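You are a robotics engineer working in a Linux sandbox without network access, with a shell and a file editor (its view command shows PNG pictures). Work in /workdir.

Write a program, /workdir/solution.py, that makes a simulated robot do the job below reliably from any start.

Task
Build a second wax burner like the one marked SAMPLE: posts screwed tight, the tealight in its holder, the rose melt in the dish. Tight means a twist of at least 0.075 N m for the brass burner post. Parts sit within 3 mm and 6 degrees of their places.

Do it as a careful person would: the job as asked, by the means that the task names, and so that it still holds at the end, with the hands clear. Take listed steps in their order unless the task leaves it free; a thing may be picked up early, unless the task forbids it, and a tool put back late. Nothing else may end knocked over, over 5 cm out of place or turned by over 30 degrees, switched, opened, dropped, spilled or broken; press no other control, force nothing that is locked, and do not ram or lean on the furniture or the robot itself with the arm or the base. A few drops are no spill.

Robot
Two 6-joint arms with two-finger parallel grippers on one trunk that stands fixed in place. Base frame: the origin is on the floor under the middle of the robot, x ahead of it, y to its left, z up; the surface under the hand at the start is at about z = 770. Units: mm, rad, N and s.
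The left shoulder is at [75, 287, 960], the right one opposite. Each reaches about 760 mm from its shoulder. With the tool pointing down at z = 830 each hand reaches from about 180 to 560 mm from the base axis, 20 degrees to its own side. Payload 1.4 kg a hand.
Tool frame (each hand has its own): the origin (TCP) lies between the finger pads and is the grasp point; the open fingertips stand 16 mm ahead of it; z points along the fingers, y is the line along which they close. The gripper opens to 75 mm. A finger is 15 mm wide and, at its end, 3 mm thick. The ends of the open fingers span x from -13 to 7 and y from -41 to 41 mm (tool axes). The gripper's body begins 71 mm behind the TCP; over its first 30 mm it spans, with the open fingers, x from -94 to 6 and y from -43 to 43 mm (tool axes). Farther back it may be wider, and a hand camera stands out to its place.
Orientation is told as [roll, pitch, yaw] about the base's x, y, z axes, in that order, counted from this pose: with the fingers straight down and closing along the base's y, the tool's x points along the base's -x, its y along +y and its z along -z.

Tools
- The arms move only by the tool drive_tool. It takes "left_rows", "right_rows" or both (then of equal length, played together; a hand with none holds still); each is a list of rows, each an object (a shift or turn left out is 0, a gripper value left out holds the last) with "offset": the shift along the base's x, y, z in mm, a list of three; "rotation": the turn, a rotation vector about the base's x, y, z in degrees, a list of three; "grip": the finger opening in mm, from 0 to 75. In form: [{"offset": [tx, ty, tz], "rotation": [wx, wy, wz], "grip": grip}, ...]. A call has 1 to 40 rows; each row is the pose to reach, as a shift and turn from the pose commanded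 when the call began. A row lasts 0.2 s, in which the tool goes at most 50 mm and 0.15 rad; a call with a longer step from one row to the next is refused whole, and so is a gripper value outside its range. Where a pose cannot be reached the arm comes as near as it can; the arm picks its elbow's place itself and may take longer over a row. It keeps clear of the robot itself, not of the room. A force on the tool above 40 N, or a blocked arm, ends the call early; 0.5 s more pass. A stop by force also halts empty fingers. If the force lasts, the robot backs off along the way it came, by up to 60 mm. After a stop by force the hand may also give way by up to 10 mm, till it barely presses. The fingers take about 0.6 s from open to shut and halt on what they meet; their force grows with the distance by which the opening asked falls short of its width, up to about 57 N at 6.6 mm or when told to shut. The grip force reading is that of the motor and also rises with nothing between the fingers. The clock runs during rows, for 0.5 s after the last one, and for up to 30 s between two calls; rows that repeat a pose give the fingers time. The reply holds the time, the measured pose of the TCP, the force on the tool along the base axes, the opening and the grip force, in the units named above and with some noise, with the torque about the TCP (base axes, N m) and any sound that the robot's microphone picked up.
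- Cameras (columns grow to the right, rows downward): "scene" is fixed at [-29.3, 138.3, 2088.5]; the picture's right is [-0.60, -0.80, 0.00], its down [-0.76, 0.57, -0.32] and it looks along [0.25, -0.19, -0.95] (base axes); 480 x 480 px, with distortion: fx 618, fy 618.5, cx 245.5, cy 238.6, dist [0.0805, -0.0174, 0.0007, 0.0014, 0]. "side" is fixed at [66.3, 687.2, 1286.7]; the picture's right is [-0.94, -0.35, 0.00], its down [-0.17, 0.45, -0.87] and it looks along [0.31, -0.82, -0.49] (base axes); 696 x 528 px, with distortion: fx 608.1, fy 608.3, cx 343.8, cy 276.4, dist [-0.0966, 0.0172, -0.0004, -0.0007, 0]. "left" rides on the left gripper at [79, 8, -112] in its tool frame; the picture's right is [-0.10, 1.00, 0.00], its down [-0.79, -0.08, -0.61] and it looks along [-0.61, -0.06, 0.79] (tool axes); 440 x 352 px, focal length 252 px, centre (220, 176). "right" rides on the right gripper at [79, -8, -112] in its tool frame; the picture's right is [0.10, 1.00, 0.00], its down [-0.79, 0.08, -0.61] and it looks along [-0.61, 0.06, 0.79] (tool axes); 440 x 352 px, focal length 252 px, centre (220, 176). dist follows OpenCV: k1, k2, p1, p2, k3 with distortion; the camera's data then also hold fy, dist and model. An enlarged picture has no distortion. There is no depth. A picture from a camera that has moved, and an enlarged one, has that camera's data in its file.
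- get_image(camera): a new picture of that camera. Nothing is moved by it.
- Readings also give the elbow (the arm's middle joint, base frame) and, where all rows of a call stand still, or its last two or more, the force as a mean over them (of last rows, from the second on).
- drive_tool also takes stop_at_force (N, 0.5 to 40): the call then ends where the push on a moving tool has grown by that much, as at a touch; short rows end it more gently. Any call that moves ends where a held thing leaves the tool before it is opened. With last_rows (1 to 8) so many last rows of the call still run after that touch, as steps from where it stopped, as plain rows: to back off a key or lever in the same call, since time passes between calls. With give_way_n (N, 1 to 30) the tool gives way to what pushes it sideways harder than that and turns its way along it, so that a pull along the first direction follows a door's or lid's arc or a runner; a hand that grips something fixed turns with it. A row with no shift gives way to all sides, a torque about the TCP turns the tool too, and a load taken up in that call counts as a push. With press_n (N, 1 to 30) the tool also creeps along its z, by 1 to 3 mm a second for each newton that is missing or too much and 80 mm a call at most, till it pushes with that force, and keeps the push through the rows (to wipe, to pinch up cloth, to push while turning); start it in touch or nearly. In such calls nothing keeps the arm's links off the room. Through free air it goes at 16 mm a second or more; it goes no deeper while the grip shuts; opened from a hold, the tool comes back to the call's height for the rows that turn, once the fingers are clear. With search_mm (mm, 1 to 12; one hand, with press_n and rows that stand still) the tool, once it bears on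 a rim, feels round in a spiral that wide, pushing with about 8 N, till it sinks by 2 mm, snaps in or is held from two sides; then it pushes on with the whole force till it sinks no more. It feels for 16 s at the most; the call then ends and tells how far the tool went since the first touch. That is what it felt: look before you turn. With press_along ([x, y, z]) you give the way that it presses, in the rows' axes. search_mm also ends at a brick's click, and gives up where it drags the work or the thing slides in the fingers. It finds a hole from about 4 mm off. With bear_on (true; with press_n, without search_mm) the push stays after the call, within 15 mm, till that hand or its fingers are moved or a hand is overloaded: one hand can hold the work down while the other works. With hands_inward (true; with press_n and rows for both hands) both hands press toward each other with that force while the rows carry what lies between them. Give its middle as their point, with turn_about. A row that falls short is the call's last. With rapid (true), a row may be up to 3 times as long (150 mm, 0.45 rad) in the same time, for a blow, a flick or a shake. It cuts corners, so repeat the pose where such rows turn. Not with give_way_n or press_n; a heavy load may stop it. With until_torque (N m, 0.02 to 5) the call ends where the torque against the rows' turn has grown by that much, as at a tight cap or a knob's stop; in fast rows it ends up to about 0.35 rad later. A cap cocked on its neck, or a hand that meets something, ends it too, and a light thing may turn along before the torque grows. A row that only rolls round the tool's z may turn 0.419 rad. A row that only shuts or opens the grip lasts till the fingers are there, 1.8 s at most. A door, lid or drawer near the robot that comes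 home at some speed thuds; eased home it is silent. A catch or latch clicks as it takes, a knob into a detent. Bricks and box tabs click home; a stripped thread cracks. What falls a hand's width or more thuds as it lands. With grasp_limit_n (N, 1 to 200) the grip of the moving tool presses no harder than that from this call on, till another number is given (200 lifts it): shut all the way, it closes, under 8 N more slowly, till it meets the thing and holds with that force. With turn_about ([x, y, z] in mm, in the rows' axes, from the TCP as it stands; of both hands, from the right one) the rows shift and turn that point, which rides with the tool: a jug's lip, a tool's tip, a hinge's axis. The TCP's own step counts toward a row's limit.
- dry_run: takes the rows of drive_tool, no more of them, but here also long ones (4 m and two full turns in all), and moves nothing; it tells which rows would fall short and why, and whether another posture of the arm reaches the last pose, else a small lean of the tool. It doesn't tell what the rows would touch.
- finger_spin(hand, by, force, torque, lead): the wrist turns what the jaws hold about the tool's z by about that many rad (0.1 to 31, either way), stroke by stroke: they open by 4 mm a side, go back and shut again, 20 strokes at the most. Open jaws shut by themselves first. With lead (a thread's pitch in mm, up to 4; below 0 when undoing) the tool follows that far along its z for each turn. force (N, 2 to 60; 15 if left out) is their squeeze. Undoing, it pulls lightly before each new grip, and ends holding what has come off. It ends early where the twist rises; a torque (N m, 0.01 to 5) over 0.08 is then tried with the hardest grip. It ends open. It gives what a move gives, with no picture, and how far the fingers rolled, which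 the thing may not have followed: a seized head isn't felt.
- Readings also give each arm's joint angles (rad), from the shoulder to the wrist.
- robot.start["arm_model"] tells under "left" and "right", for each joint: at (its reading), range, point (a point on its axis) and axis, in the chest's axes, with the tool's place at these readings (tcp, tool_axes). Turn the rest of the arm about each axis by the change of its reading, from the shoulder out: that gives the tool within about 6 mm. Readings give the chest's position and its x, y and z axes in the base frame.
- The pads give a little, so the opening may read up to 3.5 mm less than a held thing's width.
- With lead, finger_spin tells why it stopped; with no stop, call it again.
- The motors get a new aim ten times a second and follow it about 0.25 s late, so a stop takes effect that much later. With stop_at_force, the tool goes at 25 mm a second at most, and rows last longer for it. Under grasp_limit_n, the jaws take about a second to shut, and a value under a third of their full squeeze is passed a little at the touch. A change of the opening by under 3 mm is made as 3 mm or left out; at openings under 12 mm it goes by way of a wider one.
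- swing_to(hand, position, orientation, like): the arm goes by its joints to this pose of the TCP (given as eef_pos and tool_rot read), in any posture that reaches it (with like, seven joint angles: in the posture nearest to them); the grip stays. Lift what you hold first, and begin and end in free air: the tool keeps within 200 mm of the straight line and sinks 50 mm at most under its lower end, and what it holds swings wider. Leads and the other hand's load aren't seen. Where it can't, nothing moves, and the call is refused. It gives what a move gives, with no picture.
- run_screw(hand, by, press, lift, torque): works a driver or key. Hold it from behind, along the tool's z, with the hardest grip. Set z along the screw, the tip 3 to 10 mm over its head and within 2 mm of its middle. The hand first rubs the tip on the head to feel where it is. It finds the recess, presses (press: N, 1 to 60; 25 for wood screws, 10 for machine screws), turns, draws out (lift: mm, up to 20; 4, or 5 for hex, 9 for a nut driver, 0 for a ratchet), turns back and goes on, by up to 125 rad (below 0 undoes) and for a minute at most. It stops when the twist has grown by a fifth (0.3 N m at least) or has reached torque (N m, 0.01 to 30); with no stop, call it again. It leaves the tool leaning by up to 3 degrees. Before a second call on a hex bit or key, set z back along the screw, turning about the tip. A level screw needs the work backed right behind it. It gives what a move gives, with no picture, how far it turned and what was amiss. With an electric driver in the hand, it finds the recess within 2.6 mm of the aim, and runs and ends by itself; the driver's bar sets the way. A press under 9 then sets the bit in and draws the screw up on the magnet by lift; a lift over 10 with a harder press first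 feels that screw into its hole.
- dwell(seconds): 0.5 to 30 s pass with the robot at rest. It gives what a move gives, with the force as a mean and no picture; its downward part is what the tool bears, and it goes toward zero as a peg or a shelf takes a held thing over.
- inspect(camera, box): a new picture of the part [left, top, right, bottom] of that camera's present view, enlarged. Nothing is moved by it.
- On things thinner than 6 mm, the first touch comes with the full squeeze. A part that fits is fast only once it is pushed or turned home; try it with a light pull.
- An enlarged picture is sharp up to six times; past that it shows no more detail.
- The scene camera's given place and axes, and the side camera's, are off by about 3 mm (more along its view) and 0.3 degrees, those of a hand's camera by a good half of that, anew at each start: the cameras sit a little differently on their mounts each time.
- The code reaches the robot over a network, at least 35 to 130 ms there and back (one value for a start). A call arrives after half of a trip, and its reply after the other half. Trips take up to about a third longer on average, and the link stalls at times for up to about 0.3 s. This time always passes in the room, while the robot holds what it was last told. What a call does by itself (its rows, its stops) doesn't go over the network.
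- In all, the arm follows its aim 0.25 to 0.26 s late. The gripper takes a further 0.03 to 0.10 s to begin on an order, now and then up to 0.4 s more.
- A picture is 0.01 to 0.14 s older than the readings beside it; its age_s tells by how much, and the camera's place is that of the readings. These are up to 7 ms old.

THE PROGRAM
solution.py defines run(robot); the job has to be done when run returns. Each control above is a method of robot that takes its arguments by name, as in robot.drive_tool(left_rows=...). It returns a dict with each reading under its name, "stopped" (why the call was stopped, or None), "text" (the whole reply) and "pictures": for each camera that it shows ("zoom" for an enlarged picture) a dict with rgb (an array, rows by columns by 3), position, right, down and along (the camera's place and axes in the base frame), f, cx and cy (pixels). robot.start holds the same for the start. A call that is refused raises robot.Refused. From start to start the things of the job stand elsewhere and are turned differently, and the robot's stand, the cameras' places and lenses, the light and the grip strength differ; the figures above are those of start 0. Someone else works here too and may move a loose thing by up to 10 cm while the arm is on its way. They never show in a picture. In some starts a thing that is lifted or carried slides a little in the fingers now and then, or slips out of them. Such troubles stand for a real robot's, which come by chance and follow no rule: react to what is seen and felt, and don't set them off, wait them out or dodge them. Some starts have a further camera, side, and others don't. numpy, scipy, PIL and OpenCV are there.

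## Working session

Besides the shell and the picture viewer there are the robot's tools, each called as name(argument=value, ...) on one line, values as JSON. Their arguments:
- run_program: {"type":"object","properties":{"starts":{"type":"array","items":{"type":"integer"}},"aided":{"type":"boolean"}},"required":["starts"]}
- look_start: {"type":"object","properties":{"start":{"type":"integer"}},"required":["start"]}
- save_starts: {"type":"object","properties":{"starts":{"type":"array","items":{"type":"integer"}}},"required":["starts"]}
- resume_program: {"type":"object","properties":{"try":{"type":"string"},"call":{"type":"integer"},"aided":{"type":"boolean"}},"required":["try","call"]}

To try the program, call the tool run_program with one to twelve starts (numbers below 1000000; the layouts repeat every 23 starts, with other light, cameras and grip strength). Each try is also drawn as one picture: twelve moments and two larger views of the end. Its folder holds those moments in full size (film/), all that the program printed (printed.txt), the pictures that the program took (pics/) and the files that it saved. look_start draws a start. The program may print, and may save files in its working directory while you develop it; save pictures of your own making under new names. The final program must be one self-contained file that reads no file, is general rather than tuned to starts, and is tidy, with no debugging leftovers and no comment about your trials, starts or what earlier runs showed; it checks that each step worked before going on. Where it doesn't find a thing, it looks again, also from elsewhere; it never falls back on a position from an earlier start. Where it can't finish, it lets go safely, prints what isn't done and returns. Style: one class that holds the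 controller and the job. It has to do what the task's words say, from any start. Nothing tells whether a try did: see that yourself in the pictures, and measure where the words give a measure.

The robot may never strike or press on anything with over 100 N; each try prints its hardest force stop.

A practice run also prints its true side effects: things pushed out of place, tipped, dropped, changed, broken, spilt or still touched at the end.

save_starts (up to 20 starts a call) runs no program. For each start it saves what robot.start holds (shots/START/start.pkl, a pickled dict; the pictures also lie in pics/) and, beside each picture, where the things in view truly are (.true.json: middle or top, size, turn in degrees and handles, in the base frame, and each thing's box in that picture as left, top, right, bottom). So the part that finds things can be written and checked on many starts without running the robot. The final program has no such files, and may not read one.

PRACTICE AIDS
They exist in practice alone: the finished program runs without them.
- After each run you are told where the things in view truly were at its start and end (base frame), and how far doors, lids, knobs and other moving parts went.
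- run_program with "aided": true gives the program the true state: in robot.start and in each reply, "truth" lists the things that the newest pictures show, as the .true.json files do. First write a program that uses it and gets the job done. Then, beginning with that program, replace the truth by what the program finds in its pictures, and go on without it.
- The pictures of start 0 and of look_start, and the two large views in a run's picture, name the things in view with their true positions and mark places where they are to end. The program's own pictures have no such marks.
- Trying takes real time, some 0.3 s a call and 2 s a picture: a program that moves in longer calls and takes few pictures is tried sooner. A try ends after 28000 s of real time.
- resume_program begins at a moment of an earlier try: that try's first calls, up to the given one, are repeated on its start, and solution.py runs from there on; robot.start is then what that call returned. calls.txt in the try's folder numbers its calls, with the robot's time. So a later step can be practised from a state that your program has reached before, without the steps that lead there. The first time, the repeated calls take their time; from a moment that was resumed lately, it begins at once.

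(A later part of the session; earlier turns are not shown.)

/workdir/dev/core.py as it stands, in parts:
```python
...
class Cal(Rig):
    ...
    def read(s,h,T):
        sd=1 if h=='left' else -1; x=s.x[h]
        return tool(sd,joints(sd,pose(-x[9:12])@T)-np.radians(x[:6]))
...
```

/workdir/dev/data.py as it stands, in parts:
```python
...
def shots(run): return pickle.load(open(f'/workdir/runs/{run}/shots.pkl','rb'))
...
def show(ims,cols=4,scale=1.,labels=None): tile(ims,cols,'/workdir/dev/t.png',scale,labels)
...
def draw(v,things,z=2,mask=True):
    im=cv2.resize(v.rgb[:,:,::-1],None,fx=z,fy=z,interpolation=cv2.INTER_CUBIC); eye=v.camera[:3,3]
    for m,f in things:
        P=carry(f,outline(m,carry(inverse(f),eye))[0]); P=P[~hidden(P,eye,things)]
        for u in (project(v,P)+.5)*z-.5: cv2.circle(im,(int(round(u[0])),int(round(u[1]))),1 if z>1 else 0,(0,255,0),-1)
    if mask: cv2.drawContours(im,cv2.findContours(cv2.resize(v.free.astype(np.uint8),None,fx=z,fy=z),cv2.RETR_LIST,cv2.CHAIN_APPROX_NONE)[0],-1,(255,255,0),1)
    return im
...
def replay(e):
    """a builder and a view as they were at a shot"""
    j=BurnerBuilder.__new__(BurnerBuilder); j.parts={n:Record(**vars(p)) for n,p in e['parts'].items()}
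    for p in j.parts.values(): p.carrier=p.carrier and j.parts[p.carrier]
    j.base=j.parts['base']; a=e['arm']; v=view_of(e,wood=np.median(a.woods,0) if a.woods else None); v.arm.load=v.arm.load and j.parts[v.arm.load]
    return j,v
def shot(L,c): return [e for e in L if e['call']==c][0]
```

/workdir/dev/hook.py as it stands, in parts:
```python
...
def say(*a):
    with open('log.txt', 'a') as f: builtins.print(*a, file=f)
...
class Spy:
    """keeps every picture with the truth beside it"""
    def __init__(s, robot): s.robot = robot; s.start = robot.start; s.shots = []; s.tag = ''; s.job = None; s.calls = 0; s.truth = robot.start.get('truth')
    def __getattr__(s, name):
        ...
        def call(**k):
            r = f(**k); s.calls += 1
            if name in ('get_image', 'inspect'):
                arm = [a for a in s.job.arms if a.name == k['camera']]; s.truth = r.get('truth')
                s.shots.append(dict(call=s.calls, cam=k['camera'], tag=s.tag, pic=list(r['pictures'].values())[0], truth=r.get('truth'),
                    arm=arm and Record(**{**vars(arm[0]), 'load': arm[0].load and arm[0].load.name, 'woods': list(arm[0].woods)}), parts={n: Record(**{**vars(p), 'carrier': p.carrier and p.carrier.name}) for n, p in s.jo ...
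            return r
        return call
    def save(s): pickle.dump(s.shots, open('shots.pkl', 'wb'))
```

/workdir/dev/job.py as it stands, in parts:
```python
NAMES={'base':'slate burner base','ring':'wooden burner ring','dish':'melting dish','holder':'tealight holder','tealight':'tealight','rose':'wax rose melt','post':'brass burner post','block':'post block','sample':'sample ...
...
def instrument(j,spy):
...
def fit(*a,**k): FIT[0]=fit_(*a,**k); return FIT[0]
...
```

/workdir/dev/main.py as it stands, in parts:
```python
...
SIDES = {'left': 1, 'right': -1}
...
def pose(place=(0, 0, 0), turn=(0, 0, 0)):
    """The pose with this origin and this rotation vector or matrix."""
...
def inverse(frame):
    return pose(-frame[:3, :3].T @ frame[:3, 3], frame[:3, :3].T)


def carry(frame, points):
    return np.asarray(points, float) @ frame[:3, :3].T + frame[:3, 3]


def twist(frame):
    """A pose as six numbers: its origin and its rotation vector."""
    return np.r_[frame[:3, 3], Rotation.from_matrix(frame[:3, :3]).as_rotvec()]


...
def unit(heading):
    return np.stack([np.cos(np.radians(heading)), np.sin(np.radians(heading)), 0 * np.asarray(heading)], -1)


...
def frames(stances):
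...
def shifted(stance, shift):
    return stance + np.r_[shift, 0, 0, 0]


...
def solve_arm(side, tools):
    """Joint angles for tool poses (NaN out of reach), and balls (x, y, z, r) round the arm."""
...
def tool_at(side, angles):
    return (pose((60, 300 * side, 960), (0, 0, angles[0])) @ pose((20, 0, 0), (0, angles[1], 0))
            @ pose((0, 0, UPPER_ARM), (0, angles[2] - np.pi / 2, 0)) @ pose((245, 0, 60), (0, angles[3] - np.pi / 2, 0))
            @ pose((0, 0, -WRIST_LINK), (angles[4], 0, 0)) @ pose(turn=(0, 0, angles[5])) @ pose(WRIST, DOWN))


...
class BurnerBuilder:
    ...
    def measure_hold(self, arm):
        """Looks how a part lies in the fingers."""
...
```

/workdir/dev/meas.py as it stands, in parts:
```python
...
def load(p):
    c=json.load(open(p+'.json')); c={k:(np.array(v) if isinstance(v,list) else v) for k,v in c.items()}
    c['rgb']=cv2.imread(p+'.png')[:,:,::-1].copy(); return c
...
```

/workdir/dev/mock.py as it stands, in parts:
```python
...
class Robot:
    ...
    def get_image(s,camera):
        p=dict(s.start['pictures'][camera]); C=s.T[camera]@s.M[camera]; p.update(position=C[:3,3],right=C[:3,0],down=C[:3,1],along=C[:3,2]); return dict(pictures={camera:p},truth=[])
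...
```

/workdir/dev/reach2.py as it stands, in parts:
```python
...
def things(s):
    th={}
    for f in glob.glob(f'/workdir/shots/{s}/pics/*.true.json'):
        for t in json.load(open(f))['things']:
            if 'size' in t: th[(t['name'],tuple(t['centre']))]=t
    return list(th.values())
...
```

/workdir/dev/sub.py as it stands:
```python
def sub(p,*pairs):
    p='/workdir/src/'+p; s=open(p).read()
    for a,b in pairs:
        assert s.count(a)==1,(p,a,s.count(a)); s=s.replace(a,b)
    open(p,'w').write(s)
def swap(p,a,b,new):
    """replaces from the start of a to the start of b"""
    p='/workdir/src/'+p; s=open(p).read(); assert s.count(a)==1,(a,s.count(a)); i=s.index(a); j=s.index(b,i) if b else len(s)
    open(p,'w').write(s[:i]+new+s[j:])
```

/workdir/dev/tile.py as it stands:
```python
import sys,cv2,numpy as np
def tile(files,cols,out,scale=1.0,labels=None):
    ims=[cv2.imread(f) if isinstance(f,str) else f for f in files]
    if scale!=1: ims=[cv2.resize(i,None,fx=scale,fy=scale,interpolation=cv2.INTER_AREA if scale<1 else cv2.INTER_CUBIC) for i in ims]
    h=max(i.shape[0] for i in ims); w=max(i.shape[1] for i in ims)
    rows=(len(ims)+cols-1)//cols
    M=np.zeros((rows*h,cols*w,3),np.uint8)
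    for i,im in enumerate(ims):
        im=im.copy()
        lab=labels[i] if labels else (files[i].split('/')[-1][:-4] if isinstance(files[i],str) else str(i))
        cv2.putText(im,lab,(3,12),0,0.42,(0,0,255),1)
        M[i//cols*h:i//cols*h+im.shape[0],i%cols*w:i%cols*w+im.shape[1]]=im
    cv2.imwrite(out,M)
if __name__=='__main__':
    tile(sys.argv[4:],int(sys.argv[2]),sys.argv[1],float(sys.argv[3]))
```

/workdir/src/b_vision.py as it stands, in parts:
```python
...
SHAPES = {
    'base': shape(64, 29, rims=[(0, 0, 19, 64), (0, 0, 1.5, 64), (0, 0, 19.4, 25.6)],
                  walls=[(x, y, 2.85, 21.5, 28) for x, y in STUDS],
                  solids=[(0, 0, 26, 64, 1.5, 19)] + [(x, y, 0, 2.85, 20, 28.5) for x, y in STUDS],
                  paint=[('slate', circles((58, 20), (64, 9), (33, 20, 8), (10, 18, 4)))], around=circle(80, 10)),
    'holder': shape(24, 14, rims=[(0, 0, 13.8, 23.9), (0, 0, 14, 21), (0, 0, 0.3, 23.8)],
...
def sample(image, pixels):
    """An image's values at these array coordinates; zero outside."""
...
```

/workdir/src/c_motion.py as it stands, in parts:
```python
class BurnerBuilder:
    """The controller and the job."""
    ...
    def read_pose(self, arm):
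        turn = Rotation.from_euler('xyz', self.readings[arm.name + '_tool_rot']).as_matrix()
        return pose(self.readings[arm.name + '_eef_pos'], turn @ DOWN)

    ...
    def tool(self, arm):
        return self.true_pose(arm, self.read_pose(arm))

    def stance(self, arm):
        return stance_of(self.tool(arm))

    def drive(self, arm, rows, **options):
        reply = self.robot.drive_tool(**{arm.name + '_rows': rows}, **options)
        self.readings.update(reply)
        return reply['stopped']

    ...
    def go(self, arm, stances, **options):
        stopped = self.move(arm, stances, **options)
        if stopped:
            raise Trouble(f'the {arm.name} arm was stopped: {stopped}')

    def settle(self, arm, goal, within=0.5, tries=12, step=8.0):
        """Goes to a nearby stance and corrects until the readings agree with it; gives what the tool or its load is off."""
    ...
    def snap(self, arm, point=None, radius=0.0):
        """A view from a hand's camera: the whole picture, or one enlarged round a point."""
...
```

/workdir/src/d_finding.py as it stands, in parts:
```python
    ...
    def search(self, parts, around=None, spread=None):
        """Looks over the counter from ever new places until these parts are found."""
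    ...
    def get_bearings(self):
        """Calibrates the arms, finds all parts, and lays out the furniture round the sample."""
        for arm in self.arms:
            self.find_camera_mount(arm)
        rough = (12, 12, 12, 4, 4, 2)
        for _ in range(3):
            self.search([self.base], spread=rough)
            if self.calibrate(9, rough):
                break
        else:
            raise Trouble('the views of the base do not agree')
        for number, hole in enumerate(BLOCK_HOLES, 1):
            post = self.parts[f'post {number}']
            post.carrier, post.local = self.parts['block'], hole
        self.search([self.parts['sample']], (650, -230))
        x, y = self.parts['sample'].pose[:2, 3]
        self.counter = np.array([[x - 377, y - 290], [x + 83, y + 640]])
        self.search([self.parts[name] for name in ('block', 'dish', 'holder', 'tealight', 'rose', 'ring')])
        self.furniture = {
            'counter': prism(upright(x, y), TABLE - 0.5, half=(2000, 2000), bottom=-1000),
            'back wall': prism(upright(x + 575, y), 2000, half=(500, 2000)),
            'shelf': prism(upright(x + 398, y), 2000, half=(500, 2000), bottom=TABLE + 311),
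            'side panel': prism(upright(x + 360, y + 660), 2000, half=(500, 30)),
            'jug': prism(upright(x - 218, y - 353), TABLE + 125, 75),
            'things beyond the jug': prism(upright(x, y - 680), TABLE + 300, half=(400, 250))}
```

View /workdir/dev/t.png

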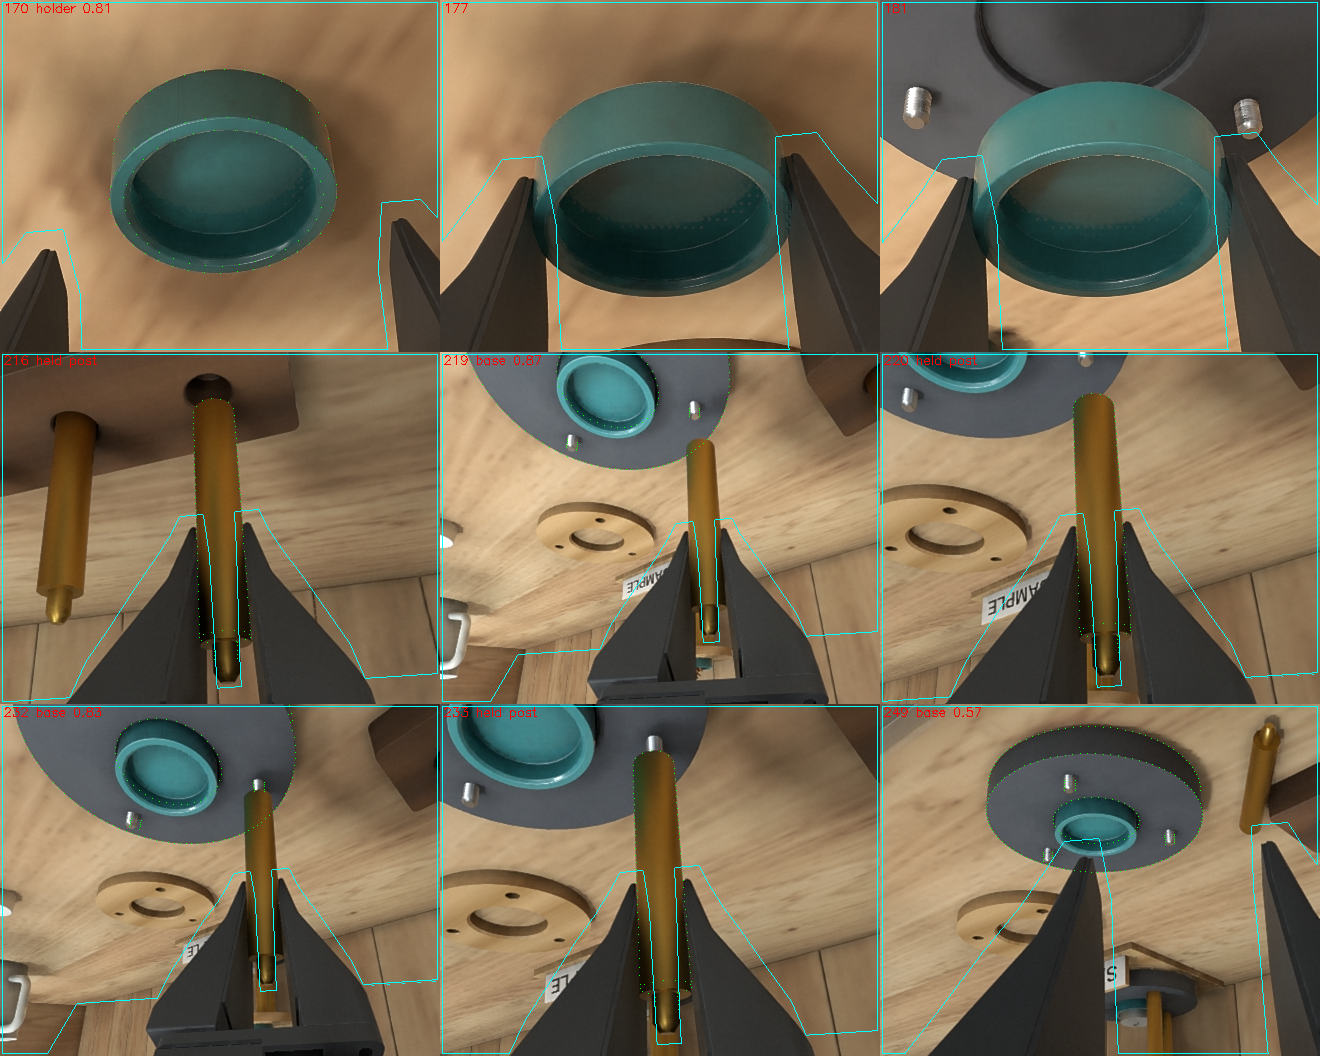

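```bash
cd /workdir/dev && cat >> job.py <<'EOF'
def resumed(robot,run_,call):
    spy=Spy(robot); L=pickle.load(open(f'/workdir/runs/{run_}/shots.pkl','rb')); e=[e for e in L if e['call']<=call][-1]
    if 'left' not in robot.start['pictures']: robot.start['pictures']={n:robot.get_image(camera=n)['pictures'][n] for n in SIDES}
    j=spy.job=BurnerBuilder(spy); j.parts={n:Record(**vars(p)) for n,p in e['parts'].items()}
    for p in j.parts.values(): p.carrier=p.carrier and j.parts[p.carrier]
    j.base=j.parts['base']; j.work=j.base.pose
    for a in j.arms:
        old=[x['arm'] for x in L if x['call']<=call and x['arm'].name==a.name][-1]
        for k in('errors','hold','woods','mount','eye'): setattr(a,k,getattr(old,k))
        a.load=old.load and j.parts[old.load]; a.opening=j.readings[a.name+'_opening']
    j.lay_out(); instrument(j,spy); return j,spy
EOF
python3 - <<'EOF'
from sub import *
sub('d_finding.py',('''        x, y = self.parts['sample'].pose[:2, 3]
        self.counter = np.array([[x - 377, y - 290], [x + 83, y + 640]])
        self.search([self.parts[name] for name in ('block', 'dish', 'holder', 'tealight', 'rose', 'ring')])
''','''        self.lay_out()
        self.search([self.parts[name] for name in ('block', 'dish', 'holder', 'tealight', 'rose', 'ring')])

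    def lay_out(self):
        """Notes the furniture, which stands in a fixed way round the sample."""
        x, y = self.parts['sample'].pose[:2, 3]
        self.counter = np.array([[x - 377, y - 290], [x + 83, y + 640]])
'''),("Calibrates the arms, finds all parts, and lays out the furniture round the sample.","Calibrates the arms and finds all things."))
EOF
cat > ins_body.py <<'EOF'
def run(robot):
    j,spy=resumed(robot,'022_start3',235); arm=j.arms[0]
    def truth():
        j.snap(arm); T=spy.truth; b=[t for t in T if t['name']==NAMES['base']][0]; p=min([t for t in T if t['name']==NAMES['post']],key=lambda t:t['centre'][1])
        return p['centre'],b['centre'],b['yaw']
    try:
        s0=j.stance(arm); p,b,yaw=truth(); stud=np.array(b[:2])+46*unit(yaw+90+120)[:2]; say(p,b,yaw,stud)
        mid=shifted(s0,(*(stud-p[:2]),0)); z=p[2]-48
        for axis in (0,1):
          for off in (-3,-2.25,-1.5,-.75,0,.75,1.5,2.25,3):
            g=shifted(mid,np.eye(3)[axis]*off+[0,0,803-z])
            j.settle(arm,shifted(g,(0,0,4)),1); j.settle(arm,g,.35); a=j.stance(arm)-mid; t1=truth()
            j.go(arm,[shifted(j.stance(arm),(0,0,-14))],step=1.5); t2=truth()
            say('X',axis,off,a[:3].round(1),t1[0],t2,(j.stance(arm)-mid)[:3].round(1),j.readings['left_force'])
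            j.settle(arm,shifted(j.stance(arm),(0,0,10)),2)
    except Exception: say(traceback.format_exc())
    spy.save()
EOF
cat > mkx <<'EOF'
#!/bin/bash
cd /workdir/dev; cat job.py $1_body.py > x.py; ./mk x
EOF
chmod +x mkx; ./mkx ins; cat > t.py <<'EOF'
from data import *
L=shots('022_start22'); j,v=replay(shot(L,177)); g=v.tool@v.arm.hold; m=SHAPES['holder']; ims=[draw(v,[(m,g)])]
for reach in (3,5):
    f=fit(v,m,g,(2,.7,2,.5,2.5,.01),[],reach); print(f.match,twist(inverse(g)@f.pose)); ims.append(draw(v,[(m,f.pose)]))
show(ims,3,.6)
EOF
python3 t.py
```

```text
1604 solution.py
0.2014579 [ 1.4   0.38  1.28 -0.    0.02  0.  ]
0.80445623 [ 2.24 -0.17  4.32 -0.   -0.   -0.  ]
```

View /workdir/dev/t.png

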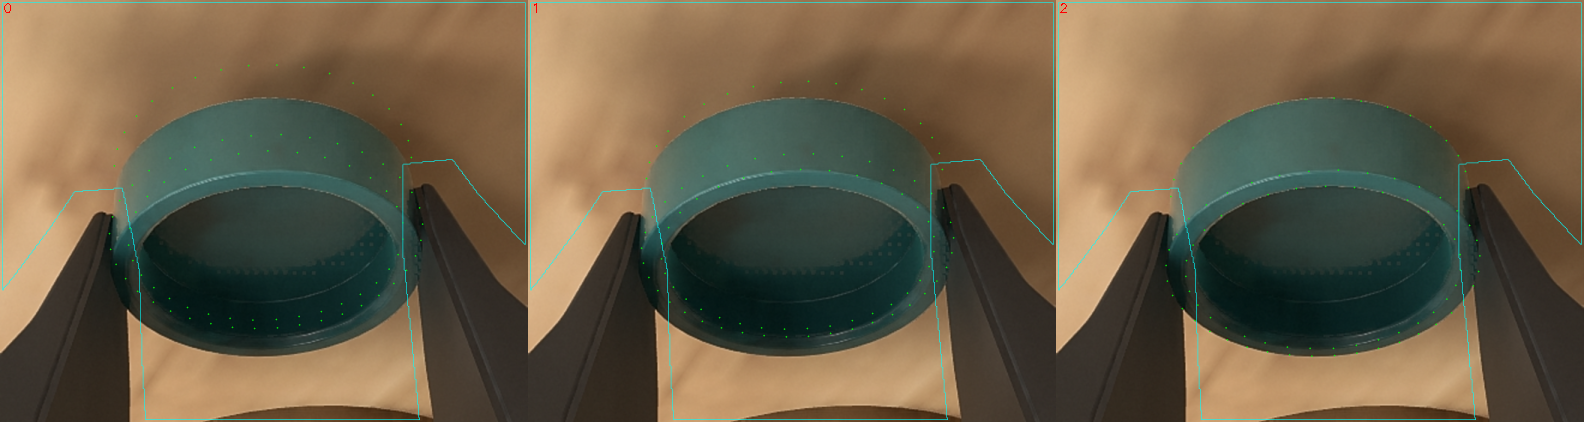

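resume_program(try="022_start3", call=235, aided=true)

```text
start 3: the program ran to its end; ended at 764 s after 314 calls; force stops 0; side effects: burner post0 is still touched; picture: runs/023_start3/film.png
truly, at the start (base frame, mm): slate burner base middle [405.0, 9.0, 784.0], turned 179.0 degrees; tealight holder middle [547.0, 82.0, 777.0], turned 133.0 degrees; tealight middle [339.0, -244.0, 778.0], turned 130.0 degrees; wooden burner ring middle [462.0, -147.0, 776.0], turned -90.0 degrees; melting dish middle [336.0, 205.0, 782.0], turned 60.0 degrees; wax rose melt middle [472.0, 370.0, 787.0], turned -90.0 degrees; brass burner post middle [446.0, 248.0, 824.0], turned -88.0 degrees; brass burner post middle [449.0, 193.0, 824.0], turned -88.0 degrees; brass burner post middle [451.0, 138.0, 824.0], turned -88.0 degrees; post block middle [449.0, 193.0, 781.0], turned -88.0 degrees; small candle box middle [618.0, 280.0, 1147.0], turned -85.0 degrees; small candle box middle [628.0, 190.0, 1147.0], turned -95.0 degrees; small candle box middle [618.0, 90.0, 1147.0], turned -92.0 degrees; small candle box middle [628.0, 370.0, 1147.0], turned -90.0 degrees; sample wax burner middle [632.0, -180.0, 846.0], turned -90.0 degrees; top hutch drawer middle [427.0, -250.0, 604.0], slid to 0.0 (shut 0.0, open 368.0)
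truly, at the end (base frame, mm): slate burner base middle [360.0, 25.0, 784.0], turned -174.0 degrees; tealight holder middle [360.0, 24.0, 793.0], turned 88.0 degrees; tealight middle [339.0, -244.0, 778.0], turned 130.0 degrees; wooden burner ring middle [462.0, -147.0, 776.0], turned -90.0 degrees; melting dish middle [336.0, 205.0, 782.0], turned 60.0 degrees; wax rose melt middle [472.0, 370.0, 787.0], turned -90.0 degrees; brass burner post middle [398.0, 52.0, 854.0], turned -107.0 degrees; brass burner post middle [447.0, 193.0, 824.0], turned -87.0 degrees; brass burner post middle [451.0, 138.0, 824.0], turned -87.0 degrees; post block middle [447.0, 193.0, 781.0], turned -87.0 degrees; measuring jug middle [414.0, -533.0, 830.0], turned 70.0 degrees; sample wax burner middle [632.0, -180.0, 846.0], turned -90.0 degrees; small candle box middle [618.0, 90.0, 1147.0], turned -92.0 degrees; small candle box middle [628.0, 190.0, 1147.0], turned -95.0 degrees; top hutch drawer middle [427.0, -250.0, 604.0], slid to 0.0 (shut 0.0, open 368.0); small candle box middle [618.0, 280.0, 1147.0], turned -85.0 degrees
truly, parts that move: top hutch drawer slides from 0 (shut) to 368 (open) mm: 0 at the start, 0 to 0 on the way, 0 at the end; left hutch door turns from 0 (shut) to 108 (open) degrees: 0 at the start, 0 to 0 on the way, 0 at the end
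```

```bash
cd /workdir && dev/lg runs/023_start3 | grep -v '^ ~' | cut -c1-200; dev/lg runs/023_start3 | grep '^ ~' | awk '{n=$2-p; p=$2; if($3!="z868")printf "%s:%d ",$3,n}'
```

```text
[396, 55, 853] [360, 24, 784] -175.0 [397.68 50.38]
X 0 -3 [-2.9 -0.1 -1.6] [394, 50, 852] ([396, 49, 847], [360, 24, 784], -175.0) [-1.3 -1.5 -6.8] [0, -0.4, 1.8]
X 0 -2.25 [-3.2 0.7 -0.2] [394, 51, 853] ([395, 50, 847], [360, 24, 784], -175.0) [-2. -0.5 -6.8] [-1.1, 0.6, 4.3]
X 0 -1.5 [-1.2 -0.5 -0.9] [396, 51, 853] ([398, 50, 845], [360, 24, 784], -175.0) [ 0.3 -1.6 -8.5] [0.1, 1.4, 2.6]
X 0 -0.75 [-0.5 0.4 -2.2] [396, 51, 852] ([398, 51, 842], [361, 24, 784], -175.0) [ 0.8 0.3 -11.6] [-0.2, 1.2, 0.9]
X 0 0 [ 0.1 0.3 -2. ] [397, 50, 851] ([397, 50, 846], [360, 25, 784], -175.0) [-0.1 -0.5 -7.4] [-1, 0.5, 1.4]
X 0 0.75 [ 0.6 0.2 -1.9] [398, 50, 852] ([399, 50, 846], [360, 25, 784], -175.0) [ 1.9 -0.2 -8.6] [1, 0.4, 3.5]
X 0 1.5 [ 1.3 0.1 -1.7] [398, 51, 852] ([399, 51, 842], [361, 25, 784], -175.0) [ 1.7 0.8 -11.5] [0.8, 0.2, 3.8]
X 0 2.25 [ 2.2 0.2 -2.5] [400, 50, 851] ([401, 49, 847], [361, 25, 784], -175.0) [ 3.6 -1.6 -7. ] [-0.7, -0.3, 4.4]
X 0 3 [ 3.1 -0.2 -2.4] [400, 50, 851] ([402, 49, 847], [361, 25, 784], -175.0) [ 3.9 -1.9 -6.8] [0.2, 1, 2.6]
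X 1 -3 [-0.9 -3. -3.4] [396, 48, 850] ([397, 47, 847], [361, 25, 784], -175.0) [-0.6 -3.6 -7. ] [-0.4, 0.1, 3.3]
X 1 -2.25 [ 0.5 -2.6 -1.3] [398, 48, 852] ([400, 46, 847], [361, 25, 784], -175.0) [ 2.5 -4.2 -6.9] [0.6, 0.3, 3.4]
X 1 -1.5 [-0.2 -1.6 -1.5] [397, 50, 852] ([399, 48, 847], [361, 25, 784], -175.0) [ 0.9 -2.9 -6.8] [-0.9, 1.7, 2.6]
X 1 -0.75 [-0.4 -0.9 -1.9] [397, 50, 852] ([400, 48, 847], [361, 25, 784], -175.0) [ 2. -2.4 -6.9] [0.3, 0, 4.4]
X 1 0 [ 0.4 -0.2 -1. ] [397, 50, 852] ([399, 50, 844], [361, 25, 784], -175.0) [ 1.9 0.8 -10. ] [-0.6, -0.1, -0.2]
X 1 0.75 [-0.2 0.7 -1.7] [397, 51, 852] ([399, 51, 842], [361, 25, 785], -175.0) [ 2. 0.8 -11.3] [0.3, -0.2, 1]
X 1 1.5 [ 0.3 1.5 -1.6] [397, 51, 852] ([398, 51, 846], [360, 25, 784], -174.0) [ 1.6 1.1 -8.3] [0.5, -1.3, 4.3]
X 1 2.25 [ 0.2 2.2 -1.8] [397, 53, 851] ([399, 51, 846], [360, 25, 784], -174.0) [ 1.9 0.6 -7.5] [0.1, 0.9, 2.8]
X 1 3 [-0.3 2.7 -1.7] [397, 53, 852] ([398, 51, 845], [360, 25, 784], -174.0) [ 1.7 1. -8.6] [-4.4, 2.7, 2.1]
z870:4 z866:7 z871:5 z870:2 z866:12 z871:6 z870:4 z866:12 z869:5 z870:1 z866:12 z866:5 z870:7 z866:5 z871:5 z870:6 z866:4 z869:5 z870:1 z866:3 z866:6 z870:1 z866:8 z871:5 z870:2 z866:5 z871:5 z870:7 z866:12 z871:6 z870:3 z866:12 z871:6 z870:2 z866:12 z871:6 z870:1 z866:8 z871:5 z870:4 z866:12 z870:2 z866:12 z867:5 z870:4 z866:2 z870:6 z870:3 z866:8 z870:5 z870:3 z866:12 z869:5 
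```

```bash
cd /workdir/dev && python3 - <<'EOF'
s=open('hook.py').read()
s=s.replace("s.calls += 1\n","s.calls += 1\n            if name == 'drive_tool': s.moves.append((s.calls, k, {a: b for a, b in r.items() if a != 'pictures'}))\n")
s=s.replace("s.shots = [];","s.shots = []; s.moves = [];").replace("def save(s): ","def save(s): pickle.dump(s.moves, open('moves.pkl', 'wb')); ")
open('hook.py','w').write(s)
EOF
cat > ins_body.py <<'EOF'
def run(robot):
    j,spy=resumed(robot,'022_start3',235); arm=j.arms[0]
    def truth():
        j.snap(arm); T=spy.truth; b=[t for t in T if t['name']==NAMES['base']][0]; p=min([t for t in T if t['name']==NAMES['post']],key=lambda t:t['centre'][1])
        return p['centre'],b['centre'],b['yaw']
    try:
        s0=j.stance(arm); p,b,yaw=truth(); mid=shifted(s0,(398.5-p[0],51-p[1],0)); z=p[2]-48
        for off,pn,sm in (((0,0),8,4),((2,0),8,4),((-2,0),8,4),((0,2),5,4),((0,-2),5,4),((2,2),5,5),((-3,1),3,5),((1,-3),3,5)):
            g=shifted(mid,np.r_[off,803-z])
            j.settle(arm,shifted(g,(0,0,4)),1); j.settle(arm,g,.35); a=j.stance(arm)-mid; t1=truth(); t0=j.readings['clock']
            j.drive(arm,[{'offset':[0,0,0]}]*3,press_n=pn,search_mm=sm,press_along=[0,0,-1]); t2=truth()
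            say('X',off,pn,t1[0],t2,(j.stance(arm)-mid)[:3].round(1),j.readings['left_force'],'%.0fs'%(j.readings['clock']-t0),j.readings['stopped'],'|',j.readings['text'].split('clock')[0][:300])
            j.measure_hold(arm)
            j.settle(arm,shifted(j.stance(arm),(0,0,12)),2)
    except Exception: say(traceback.format_exc())
    spy.save()
EOF
./mkx ins
```

```text
1604 solution.py
```

resume_program(try="022_start3", call=235, aided=true)

```text
start 3: the program ran to its end; ended at 486 s after 68 calls; force stops 0; side effects: burner base is still touched; burner post0 is still touched; picture: runs/024_start3/film.png
truly, at the start (base frame, mm): slate burner base middle [405.0, 9.0, 784.0], turned 179.0 degrees; tealight holder middle [547.0, 82.0, 777.0], turned 133.0 degrees; tealight middle [339.0, -244.0, 778.0], turned 130.0 degrees; wooden burner ring middle [462.0, -147.0, 776.0], turned -90.0 degrees; melting dish middle [336.0, 205.0, 782.0], turned 60.0 degrees; wax rose melt middle [472.0, 370.0, 787.0], turned -90.0 degrees; brass burner post middle [446.0, 248.0, 824.0], turned -88.0 degrees; brass burner post middle [449.0, 193.0, 824.0], turned -88.0 degrees; brass burner post middle [451.0, 138.0, 824.0], turned -88.0 degrees; post block middle [449.0, 193.0, 781.0], turned -88.0 degrees; small candle box middle [618.0, 280.0, 1147.0], turned -85.0 degrees; small candle box middle [628.0, 190.0, 1147.0], turned -95.0 degrees; small candle box middle [618.0, 90.0, 1147.0], turned -92.0 degrees; small candle box middle [628.0, 370.0, 1147.0], turned -90.0 degrees; sample wax burner middle [632.0, -180.0, 846.0], turned -90.0 degrees; top hutch drawer middle [427.0, -250.0, 604.0], slid to 0.0 (shut 0.0, open 368.0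)
truly, at the end (base frame, mm): slate burner base middle [358.0, 24.0, 784.0], turned -174.0 degrees; tealight holder middle [358.0, 23.0, 793.0], turned 88.0 degrees; tealight middle [339.0, -244.0, 778.0], turned 130.0 degrees; wooden burner ring middle [462.0, -147.0, 776.0], turned -90.0 degrees; melting dish middle [336.0, 205.0, 782.0], turned 60.0 degrees; wax rose melt middle [472.0, 370.0, 787.0], turned -90.0 degrees; brass burner post middle [395.0, 51.0, 809.0], turned -117.0 degrees; brass burner post middle [447.0, 193.0, 824.0], turned -87.0 degrees; brass burner post middle [451.0, 138.0, 824.0], turned -87.0 degrees; post block middle [447.0, 193.0, 781.0], turned -87.0 degrees; measuring jug middle [414.0, -533.0, 830.0], turned 70.0 degrees; sample wax burner middle [632.0, -180.0, 846.0], turned -90.0 degrees; top hutch drawer middle [427.0, -250.0, 604.0], slid to 0.0 (shut 0.0, open 368.0); small candle box middle [618.0, 90.0, 1147.0], turned -92.0 degrees; small candle box middle [628.0, 190.0, 1147.0], turned -95.0 degrees
truly, parts that move: top hutch drawer slides from 0 (shut) to 368 (open) mm: 0 at the start, 0 to 0 on the way, 0 at the end
```

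```bash
cd /workdir && dev/lg runs/024_start3 | grep -v '^ ~' | cut -c1-420; cat > dev/trace.py <<'EOF'
from data import *
M_=pickle.load(open(f'/workdir/runs/{sys.argv[1]}/moves.pkl','rb')); a,b=map(int,sys.argv[2:4]); last={}; cmd={}
j=BurnerBuilder.__new__(BurnerBuilder)
for c,k,r in M_:
    h='left' if 'left_rows' in k else 'right'; rows=k[h+'_rows']; j.readings=r; arm=Record(name=h,side=SIDES[h]); T=j.read_pose(arm); q=np.degrees(r[h+'_joint angles'])
    if h in last and a<=c<=b:
        w=rows[-1]; T0,q0=last[h]; A=pose(T0[:3,3]+w.get('offset',0),Rotation.from_rotvec(w.get('rotation',[0,0,0]),degrees=True).as_matrix()@T0[:3,:3])
        dq=np.degrees(solve_arm(arm.side,A[None])[0][0]-solve_arm(arm.side,T0[None])[0][0]); mq=np.degrees(solve_arm(arm.side,T[None])[0][0]-solve_arm(arm.side,T0[None])[0][0])
        print(c,len(rows),np.round(w.get('offset',[0,0,0]),1),(T-T0)[:3,3].round(1),dq.round(2),mq.round(2),w.get('grip',''))
    last[h]=T,q
EOF
cd dev; python3 trace.py 024_start3 2 42
```

```text
X (0, 0) 8 [397, 50, 852] ([402, 49, 843], [362, 24, 786], -175.0) [ 2.1 -3.9 -13.6] [-1.8, 5, 8.7] 18s None | 
 h 19 post 3 [30.8 -1.3 55.4] ax [-0.48 0.01 -0.88] m0.48 lean 7.5 [ 0.6 -2.1 -4. ] open 14.0
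X (2, 0) 8 [398, 52, 853] ([420, 37, 834], [358, 24, 784], -174.0) [ 27.9 -17.2 -24.3] [0.7, -1, 0.4] 7s stopped in row 3 (left hand): it sank and bears again, or is held from two sides; the commanded pose is now the measured one | 
 h 45 post 3 [31.1 -0.7 55.9] ax [-0.48 0.01 -0.88] m0.50 lean 7.1 [ 8.4 -3.3 -6.3] open 14.3
X (-2, 0) 8 [388, 55, 857] ([395, 51, 809], [358, 24, 784], -174.0) [ 6.4 -6.4 -61.5] [1.7, -0.8, 1.3] 23s None | 
66 !!! measure_hold Trouble(the post 3 does not show in the fingers)
Traceback (most recent call last):
 File "solution.py", line 1601, in run
 j.measure_hold(arm)
 File "solution.py", line 1547, in g
 try: r=f(*a,**k)
 File "solution.py", line 1295, in measure_hold
 raise Trouble(fthe {part.name} does not show in the fingers)
<run_path>.Trouble: the post 3 does not show in the fingers

3 4 [-0.7 -0.7 -2.9] [-0.2 -1.2 -2.2] [-0.12  0.62 -0.34  0.29  0.02  0.13] [-0.17  0.7  -0.64  0.51  0.05 -0.03] 
4 4 [-0.4  0.5 -4.8] [ 0.9 -0.2 -2.9] [ 0.04  0.3   0.76 -1.07 -0.02  0.16] [ 0.05  0.35  0.26 -0.73 -0.02 -0.05] 
5 4 [-1.3  0.7 -1.9] [-1.3  1.9 -2.9] [-0.01 -0.05  0.5  -0.35 -0.01  0.21] [ 0.14 -0.04  0.74 -0.52  0.04  0.54] 
6 4 [-0.  -1.2  1. ] [-1.4 -1.4 -0.6] [-0.15 -0.   -0.23  0.17 -0.05 -0.32] [-0.23  0.03  0.09 -0.08 -0.19 -0.35] 
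7 4 [1.4 0.2 1.6] [ 0.9 -0.8  0.3] [ 0.08 -0.03 -0.33  0.25  0.14  0.03] [-0.13  0.18 -0.32  0.1   0.3   0.01] 
8 4 [0.5 1.  1.3] [-0.2  1.6  0.3] [ 0.21 -0.22 -0.    0.14 -0.15  0.02] [ 0.17 -0.13  0.06  0.24 -0.04 -0.04] 
9 4 [ 0.7 -0.6  1. ] [ 0.7 -0.1  1. ] [ 0.04 -0.09 -0.06 -0.1  -0.12  0.06] [ 0.11  0.02 -0.28  0.25 -0.17  0.  ] 
10 4 [-0.  -0.5  0. ] [ 0.7 -0.9 -0.1] [-0.07 -0.11  0.22 -0.35  0.05  0.06] [-0.06 -0.05  0.22 -0.57  0.05  0.04] 
11 4 [-0.7  0.4  0.1] [-0.5  0.2 -1.1] [-0.02 -0.06 -0.    0.22 -0.    0.02] [-0.02  0.    0.28 -0.28  0.01  0.02] 
12 4 [-0.2  0.2  1.2] [-1.6  0.6  0.8] [ 0.   -0.06 -0.28  0.5  -0.01  0.  ] [-0.07 -0.12 -0.16  0.69  0.09  0.23] 
13 4 [ 1.4 -0.4  0.4] [ 1.7 -0.8  1.3] [ 0.08  0.06 -0.12 -0.19 -0.1  -0.23] [ 0.05  0.05 -0.3  -0.03 -0.   -0.05] 
14 4 [-0.3  0.4 -0.9] [0.7 0.5 0.2] [ 0.03  0.01  0.18 -0.15 -0.1  -0.18] [ 0.12  0.03 -0.1   0.06 -0.06 -0.11] 
15 4 [-1.  -0.1 -1.1] [-0.9  0.3 -0.5] [-0.09 -0.02  0.28 -0.21 -0.04 -0.07] [ 0.05 -0.03  0.11  0.07 -0.34 -0.4 ] 
17 3 [0 0 0] [  2.7  -5.  -12.9] [0. 0. 0. 0. 0. 0.] [ -1.47  -1.79   8.68 -13.75   3.38   1.72] 
20 4 [-0.1  0.2 12.1] [-2.8  1.6  0.2] [ 0.02 -1.39 -1.23  2.64 -0.01 -0.02] [-0.01 -0.15 -0.27  1.32 -0.14 -0.03] 
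21 4 [ 2.7 -1.4 11.9] [-1.6  0.3  1.7] [ 0.03 -1.24 -0.97  1.31  0.13  0.01] [-0.12 -0.02 -0.78  1.62  0.08  0.1 ] 
22 4 [ 4.3 -1.7 10.2] [-3.7  1.2  1.1] [ 0.15 -1.22 -0.19 -0.3   0.05 -0.09] [-0.18 -0.44  0.03  1.09 -0.04 -0.1 ] 
23 4 [ 8.  -2.9  9.1] [-1.2  1.7  0.9] [ 0.33 -0.79 -0.22 -1.39  0.09  0.01] [ 0.16 -0.63  0.75 -0.38 -0.27 -0.3 ] 
24 4 [ 9.2 -4.6  8.2] [-0.6  0.6  1.2] [ 0.16 -0.16 -0.97 -1.01  0.37  0.31] [-0.    0.01 -0.56  1.08  0.11  0.27] 
25 4 [ 9.8 -5.2  7. ] [ 2.5 -1.2  0.1] [ 0.16 -0.17 -0.41 -2.09  0.26  0.04] [ 0.27  0.31 -0.34 -0.3  -0.48 -0.01] 
26 4 [ 7.3 -4.   6.9] [ 19.5 -14.7  22.8] [-0.11 -0.48 -0.08 -1.79  0.74  0.04] [-0.02 -1.55 -0.43 -5.04  0.17  0.15] 
27 4 [-12.2  10.7 -15.9] [-10.3   7.2  -9.6] [-0.09  1.07  0.36  3.25  0.57 -0.11] [-0.25  0.63 -0.3   3.53  0.5   0.21] 
28 4 [-1.9  3.5 -6.3] [-2.3  2.6 -5.3] [ 0.16  0.44  0.65 -0.28  0.07 -0.31] [ 0.06  0.26  0.72 -0.35  0.04 -0.14] 
29 4 [-0.4  5.3  3.3] [-1.   3.3  1.9] [ 1.59  3.31 -8.26 11.87 -3.13 -1.7 ] [ 1.23  3.39 -7.95 11.22 -2.82 -1.4 ] 
30 4 [0.6 2.  1.4] [1.9 2.4 1. ] [ 0.36 -0.08 -0.32  0.65 -0.3  -0.31] [ 0.4   0.13 -0.53  0.68 -0.09 -0.45] 
31 4 [-1.3 -0.4  0.4] [-1.4  0.6 -0.3] [-0.04 -0.21  0.21 -0.03 -0.21  0.14] [ 0.06 -0.   -0.05  0.44 -0.23  0.16] 
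32 4 [ 0.1 -1.   0.7] [0.2 0.  0.5] [-0.11 -0.21  0.26 -0.46  0.02 -0.02] [ 0.11 -0.14  0.14 -0.18 -0.27 -0.1 ] 
33 4 [-0.  -1.  -3.9] [ 0.1 -1.4 -0.1] [-0.22  0.31  0.59 -1.13  0.29  0.09] [-0.22 -0.28  0.64 -1.04  0.21  0.07] 
34 4 [-0.1  0.4 -3.8] [ 0.3 -0.3 -3.6] [-0.    0.59 -0.05 -0.08  0.09  0.02] [-0.04  0.53  0.08 -0.44  0.07 -0.06] 
35 4 [-0.4  0.7 -0.2] [-0.2  0.1 -0.4] [ 0.04  0.06 -0.13  0.35  0.02  0.08] [-0.05  0.08 -0.05  0.1   0.13  0.05] 
36 4 [-0.2  0.6  0.2] [-1.7  1.6 -1.3] [ 0.09 -0.02 -0.08  0.26 -0.11  0.03] [ 0.03  0.02  0.13  0.37  0.01 -0.01] 
37 4 [ 1.5 -1.   1.5] [1.7 0.1 1.2] [ 0.06 -0.04 -0.22 -0.11 -0.12  0.04] [ 0.17  0.07 -0.36  0.17 -0.08 -0.05] 
38 4 [-0.2 -1.1  0.3] [ 0.3 -1.1 -1. ] [-0.12 -0.11  0.15 -0.28 -0.05  0.09] [-0.02 -0.02  0.41 -0.8  -0.19  0.  ] 
39 4 [-0.5 -0.   1.3] [-0.3  0.1  0.4] [-0.1  -0.09 -0.26  0.52  0.15  0.09] [-0.01  0.02 -0.18  0.34 -0.01  0.01] 
40 4 [-0.2 -0.1  0.9] [-0.9 -0.1 -0.1] [-0.09 -0.11 -0.07  0.18  0.16  0.08] [-0.09 -0.04  0.05  0.11  0.03  0.08] 
41 4 [ 0.7 -0.   1. ] [0.6 0.2 0.9] [ 0.   -0.07 -0.13  0.07  0.12 -0.  ] [ 0.08 -0.01 -0.21  0.22 -0.04 -0.07] 
```

```bash
cd /workdir/dev && cat > stiff.py <<'EOF'
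from data import *
M_=pickle.load(open(f'/workdir/runs/024_start3/moves.pkl','rb')); j=BurnerBuilder.__new__(BurnerBuilder); arm=Record(name='left',side=1)
def jac(q):
    T=tool_at(1,q); J=[]
    for d in 1e-5*np.eye(6):
        U=tool_at(1,q+d); J.append(np.r_[(U-T)[:3,3]/1000,Rotation.from_matrix(U[:3,:3]@T[:3,:3].T).as_rotvec()]/1e-5)
    return np.array(J).T
rows=[]; C=None
for c,k,r in M_:
    j.readings=r; T=j.read_pose(arm); q=solve_arm(1,T[None])[0][0]; w=k['left_rows'][-1]
    if C is None or r['stopped'] or 'press_n' in k: C=T; seg=c
    else: C=pose(C[:3,3]+w.get('offset',0),Rotation.from_rotvec(w.get('rotation',[0,0,0]),degrees=True).as_matrix()@C[:3,:3])
    tau=jac(q).T@np.r_[r['left_force'],r['left_wrist_torque']]; rows.append([seg,c,*(solve_arm(1,C[None])[0][0]-q),*tau])
R=np.array(rows); R=R[R[:,0]!=R[:,1]]
for s in set(R[:,0]): R[R[:,0]==s,2:]-=np.median(R[R[:,0]==s,2:],0)
for i in range(6):
    k=-(R[:,2+i]@R[:,8+i])/(R[:,2+i]@R[:,2+i]); print(i+1,'kp %.1f'%k,'res %.3f'%np.std(R[:,8+i]+k*R[:,2+i]),'lag sd %.2f deg'%np.degrees(R[:,2+i].std()))
print(np.c_[R[:30,1],np.degrees(R[:30,2:8]),-R[:30,8:]])
EOF
python3 stiff.py
```

```text
1 kp 54.4 res 0.324 lag sd 0.18 deg
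2 kp 51.1 res 0.473 lag sd 0.38 deg
3 kp 68.0 res 0.721 lag sd 0.43 deg
4 kp 12.6 res 0.464 lag sd 0.98 deg
5 kp 11.0 res 0.097 lag sd 0.50 deg
6 kp 1.6 res 0.043 lag sd 0.20 deg
[[ 3.   -0.08  0.48  0.    0.    0.14  0.07 -0.17 -0.1  -0.79 -0.58 -0.05  0.03]
 [ 4.   -0.09  0.44  0.5  -0.35  0.13  0.28 -0.12  0.57  0.44  0.09 -0.07 -0.  ]
 [ 5.   -0.24  0.44  0.26 -0.18  0.08 -0.05  0.19  0.33  1.69  1.16  0.06 -0.08]
 [ 6.   -0.16  0.41 -0.07  0.07  0.22 -0.02  0.1  -0.   -0.56 -0.45  0.02 -0.05]
 [ 7.    0.05  0.19 -0.07  0.21  0.07  0.   -0.   -0.07 -0.6  -0.43  0.    0.  ]
 [ 8.    0.09  0.11 -0.14  0.11 -0.05  0.06 -0.05  0.02 -0.02 -0.01 -0.04 -0.02]
 [ 9.    0.01  0.    0.08 -0.24  0.    0.12 -0.2  -0.24 -0.    0.11 -0.11  0.01]
 [10.   -0.   -0.06  0.08 -0.02 -0.    0.14  0.24 -0.01  0.06  0.05  0.09 -0.07]
 [11.    0.   -0.12 -0.2   0.49 -0.01  0.14 -0.    0.05  0.43  0.31 -0.05  0.02]
 [12.    0.08 -0.06 -0.32  0.3  -0.11 -0.09  0.29 -0.21 -0.27 -0.11  0.08  0.02]
 [13.    0.11 -0.04 -0.14  0.15 -0.21 -0.27 -0.09 -0.28 -0.35 -0.16 -0.04  0.  ]
 [14.    0.03 -0.06  0.14 -0.06 -0.25 -0.34  0.29  0.21  0.09 -0.    0.09 -0.06]
 [15.   -0.11 -0.05  0.3  -0.34  0.04 -0.02  0.13  0.99  0.66  0.07 -0.   -0.07]
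 [20.   -0.74  0.73  1.5   3.36 -1.81  0.08 -1.37  1.61  1.9   0.87 -0.46  0.09]
 [21.   -0.59 -0.4   1.22  3.05 -1.76 -0.01 -0.98  0.46  1.69  1.07 -0.36  0.05]
 [22.   -0.27 -1.05  0.89  1.64 -1.67  0.01 -0.87 -0.29  0.33  0.37 -0.33  0.04]
 [23.   -0.12 -0.98 -0.19  0.5  -1.31  0.33 -0.71 -2.   -2.26 -1.03 -0.35  0.13]
 [24.    0.01 -0.85 -0.71 -1.78 -1.01  0.37 -0.01 -0.89 -0.21  0.1   0.02 -0.  ]
 [25.   -0.13 -0.93 -0.86 -3.89 -0.27  0.41  0.05 -1.93 -2.96 -1.63 -0.12  0.06]
 [26.   -0.22  0.57 -0.6  -1.    0.27  0.17  0.38 -0.79 -0.13  0.06  0.14 -0.08]
 [27.   -0.05  0.45  0.26 -0.93  0.34 -0.25  0.26  0.13 -0.06 -0.13  0.13 -0.01]
 [28.    0.06  0.49  0.28 -0.83  0.34 -0.44 -0.55  0.13  0.27  0.09 -0.21  0.05]
 [29.    0.4   0.16 -0.25  0.28 -0.04 -0.43  0.3  -0.73 -2.32 -1.54  0.05 -0.02]
 [30.    0.35 -0.03 -0.08  0.27 -0.28 -0.25  0.37  0.05 -0.01 -0.05  0.14 -0.05]
 [31.    0.24 -0.24  0.17 -0.17 -0.24 -0.25  0.02 -0.6  -0.69 -0.3   0.01  0.  ]
 [32.    0.04 -0.28  0.31 -0.48  0.04 -0.18 -0.19 -0.13  0.29  0.26 -0.04 -0.01]
 [33.    0.04  0.25  0.35 -0.6   0.13 -0.2  -0.22  0.38  0.35  0.08 -0.09  0.03]
 [34.    0.07  0.24  0.26 -0.24  0.16 -0.13  0.24  0.21  0.01 -0.13  0.08 -0.04]
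 [35.    0.16  0.21  0.17  0.04  0.06 -0.1   0.01  0.21  0.21  0.06  0.04 -0.02]
 [36.    0.21  0.17 -0.06 -0.04 -0.05 -0.05  0.02 -0.66 -1.26 -0.73 -0.    0.02]]
```

```bash
cd /workdir/dev && cat > ins_body.py <<'EOF'
def scrub(self, arm, goal, A=4, depth=2, start=-2.0):
    ahead, across = unit(goal[3]), unit(goal[3] + 90); foot = arm.hold[:3, 3]
    self.settle(arm, shifted(goal, start * ahead + [0, 0, 8]), 0.8)
    aim = shifted(goal, start * ahead + [0, 0, 3]); out=[]
    for n,wanted in enumerate(np.arange(start, 3.1, 0.7)):
        self.go(arm, [aim]+[shifted(aim, side * A * across) for side in (1, -1, 0)], step=2.5, in_touch=True)
        off = carry(self.tool(arm), foot) - carry(frames(goal), foot); out.append(np.round([off@ahead,off@across,off[2]],1).tolist())
        if off[2] < 1.5: break
        aim = shifted(aim, (wanted + 0.7 - off @ ahead) * ahead); aim[2]=max(aim[2]-1.7,goal[2]-depth)
    return out
def run(robot):
    j,spy=resumed(robot,'022_start3',235); arm=j.arms[0]
    def truth():
        j.snap(arm,j.base.pose[:3,3]+[38,27,26],14); T=spy.truth; b=[t for t in T if t['name']==NAMES['base']][0]; p=min([t for t in T if t['name']==NAMES['post']],key=lambda t:t['centre'][1])
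        return p['centre'],b['centre'],b['yaw']
    try:
        s0=j.stance(arm); p,b,yaw=truth(); mid=shifted(s0,(398.5-p[0],51-p[1],842-p[2])); say(mid)
        for h in (31,20,14): j.settle(arm,shifted(mid,(0,0,h)),1); truth()
        rng=np.random.default_rng(1)
        for n in range(14):
            off=rng.uniform(-1.5,1.5,3); g=shifted(mid,off); A,depth=((4,2),(6,3))[n%2]
            j.settle(arm,shifted(g,(0,0,12)),1.5)
            out=scrub(j,arm,g,A,depth); t2=truth()
            say('X',A,off.round(1),t2,out)
            j.settle(arm,shifted(j.stance(arm),(0,0,10)),3)
        j.measure_hold(arm)
    except Exception: say(traceback.format_exc())
    spy.save()
EOF
./mkx ins
```

```text
1616 solution.py
```

resume_program(try="022_start3", call=235, aided=true)

```text
start 3: the program ran to its end; ended at 777 s after 228 calls; force stops 0; side effects: burner post0 is still touched; picture: runs/025_start3/film.png
truly, at the start (base frame, mm): slate burner base middle [405.0, 9.0, 784.0], turned 179.0 degrees; tealight holder middle [547.0, 82.0, 777.0], turned 133.0 degrees; tealight middle [339.0, -244.0, 778.0], turned 130.0 degrees; wooden burner ring middle [462.0, -147.0, 776.0], turned -90.0 degrees; melting dish middle [336.0, 205.0, 782.0], turned 60.0 degrees; wax rose melt middle [472.0, 370.0, 787.0], turned -90.0 degrees; brass burner post middle [446.0, 248.0, 824.0], turned -88.0 degrees; brass burner post middle [449.0, 193.0, 824.0], turned -88.0 degrees; brass burner post middle [451.0, 138.0, 824.0], turned -88.0 degrees; post block middle [449.0, 193.0, 781.0], turned -88.0 degrees; small candle box middle [618.0, 280.0, 1147.0], turned -85.0 degrees; small candle box middle [628.0, 190.0, 1147.0], turned -95.0 degrees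; small candle box middle [618.0, 90.0, 1147.0], turned -92.0 degrees; small candle box middle [628.0, 370.0, 1147.0], turned -90.0 degrees; sample wax burner middle [632.0, -180.0, 846.0], turned -90.0 degrees; top hutch drawer middle [427.0, -250.0, 604.0], slid to 0.0 (shut 0.0, open 368.0)
truly, at the end (base frame, mm): slate burner base middle [367.0, 25.0, 784.0], turned -172.0 degrees; tealight holder middle [367.0, 25.0, 793.0], turned 91.0 degrees; tealight middle [339.0, -244.0, 778.0], turned 130.0 degrees; wooden burner ring middle [462.0, -147.0, 776.0], turned -90.0 degrees; melting dish middle [336.0, 205.0, 782.0], turned 60.0 degrees; wax rose melt middle [472.0, 370.0, 787.0], turned -90.0 degrees; brass burner post middle [397.0, 49.0, 857.0], turned -107.0 degrees; brass burner post middle [447.0, 193.0, 824.0], turned -87.0 degrees; brass burner post middle [451.0, 138.0, 824.0], turned -87.0 degrees; post block middle [447.0, 193.0, 781.0], turned -87.0 degrees; measuring jug middle [414.0, -533.0, 830.0], turned 70.0 degrees; sample wax burner middle [632.0, -180.0, 846.0], turned -90.0 degrees; small candle box middle [618.0, 90.0, 1147.0], turned -92.0 degrees; small candle box middle [628.0, 190.0, 1147.0], turned -95.0 degrees; top hutch drawer middle [427.0, -250.0, 604.0], slid to 0.0 (shut 0.0, open 368.0); small candle box middle [618.0, 280.0, 1147.0], turned -85.0 degrees
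truly, parts that move: top hutch drawer slides from 0 (shut) to 368 (open) mm: 0 at the start, 0 to 0 on the way, 0 at the end
```

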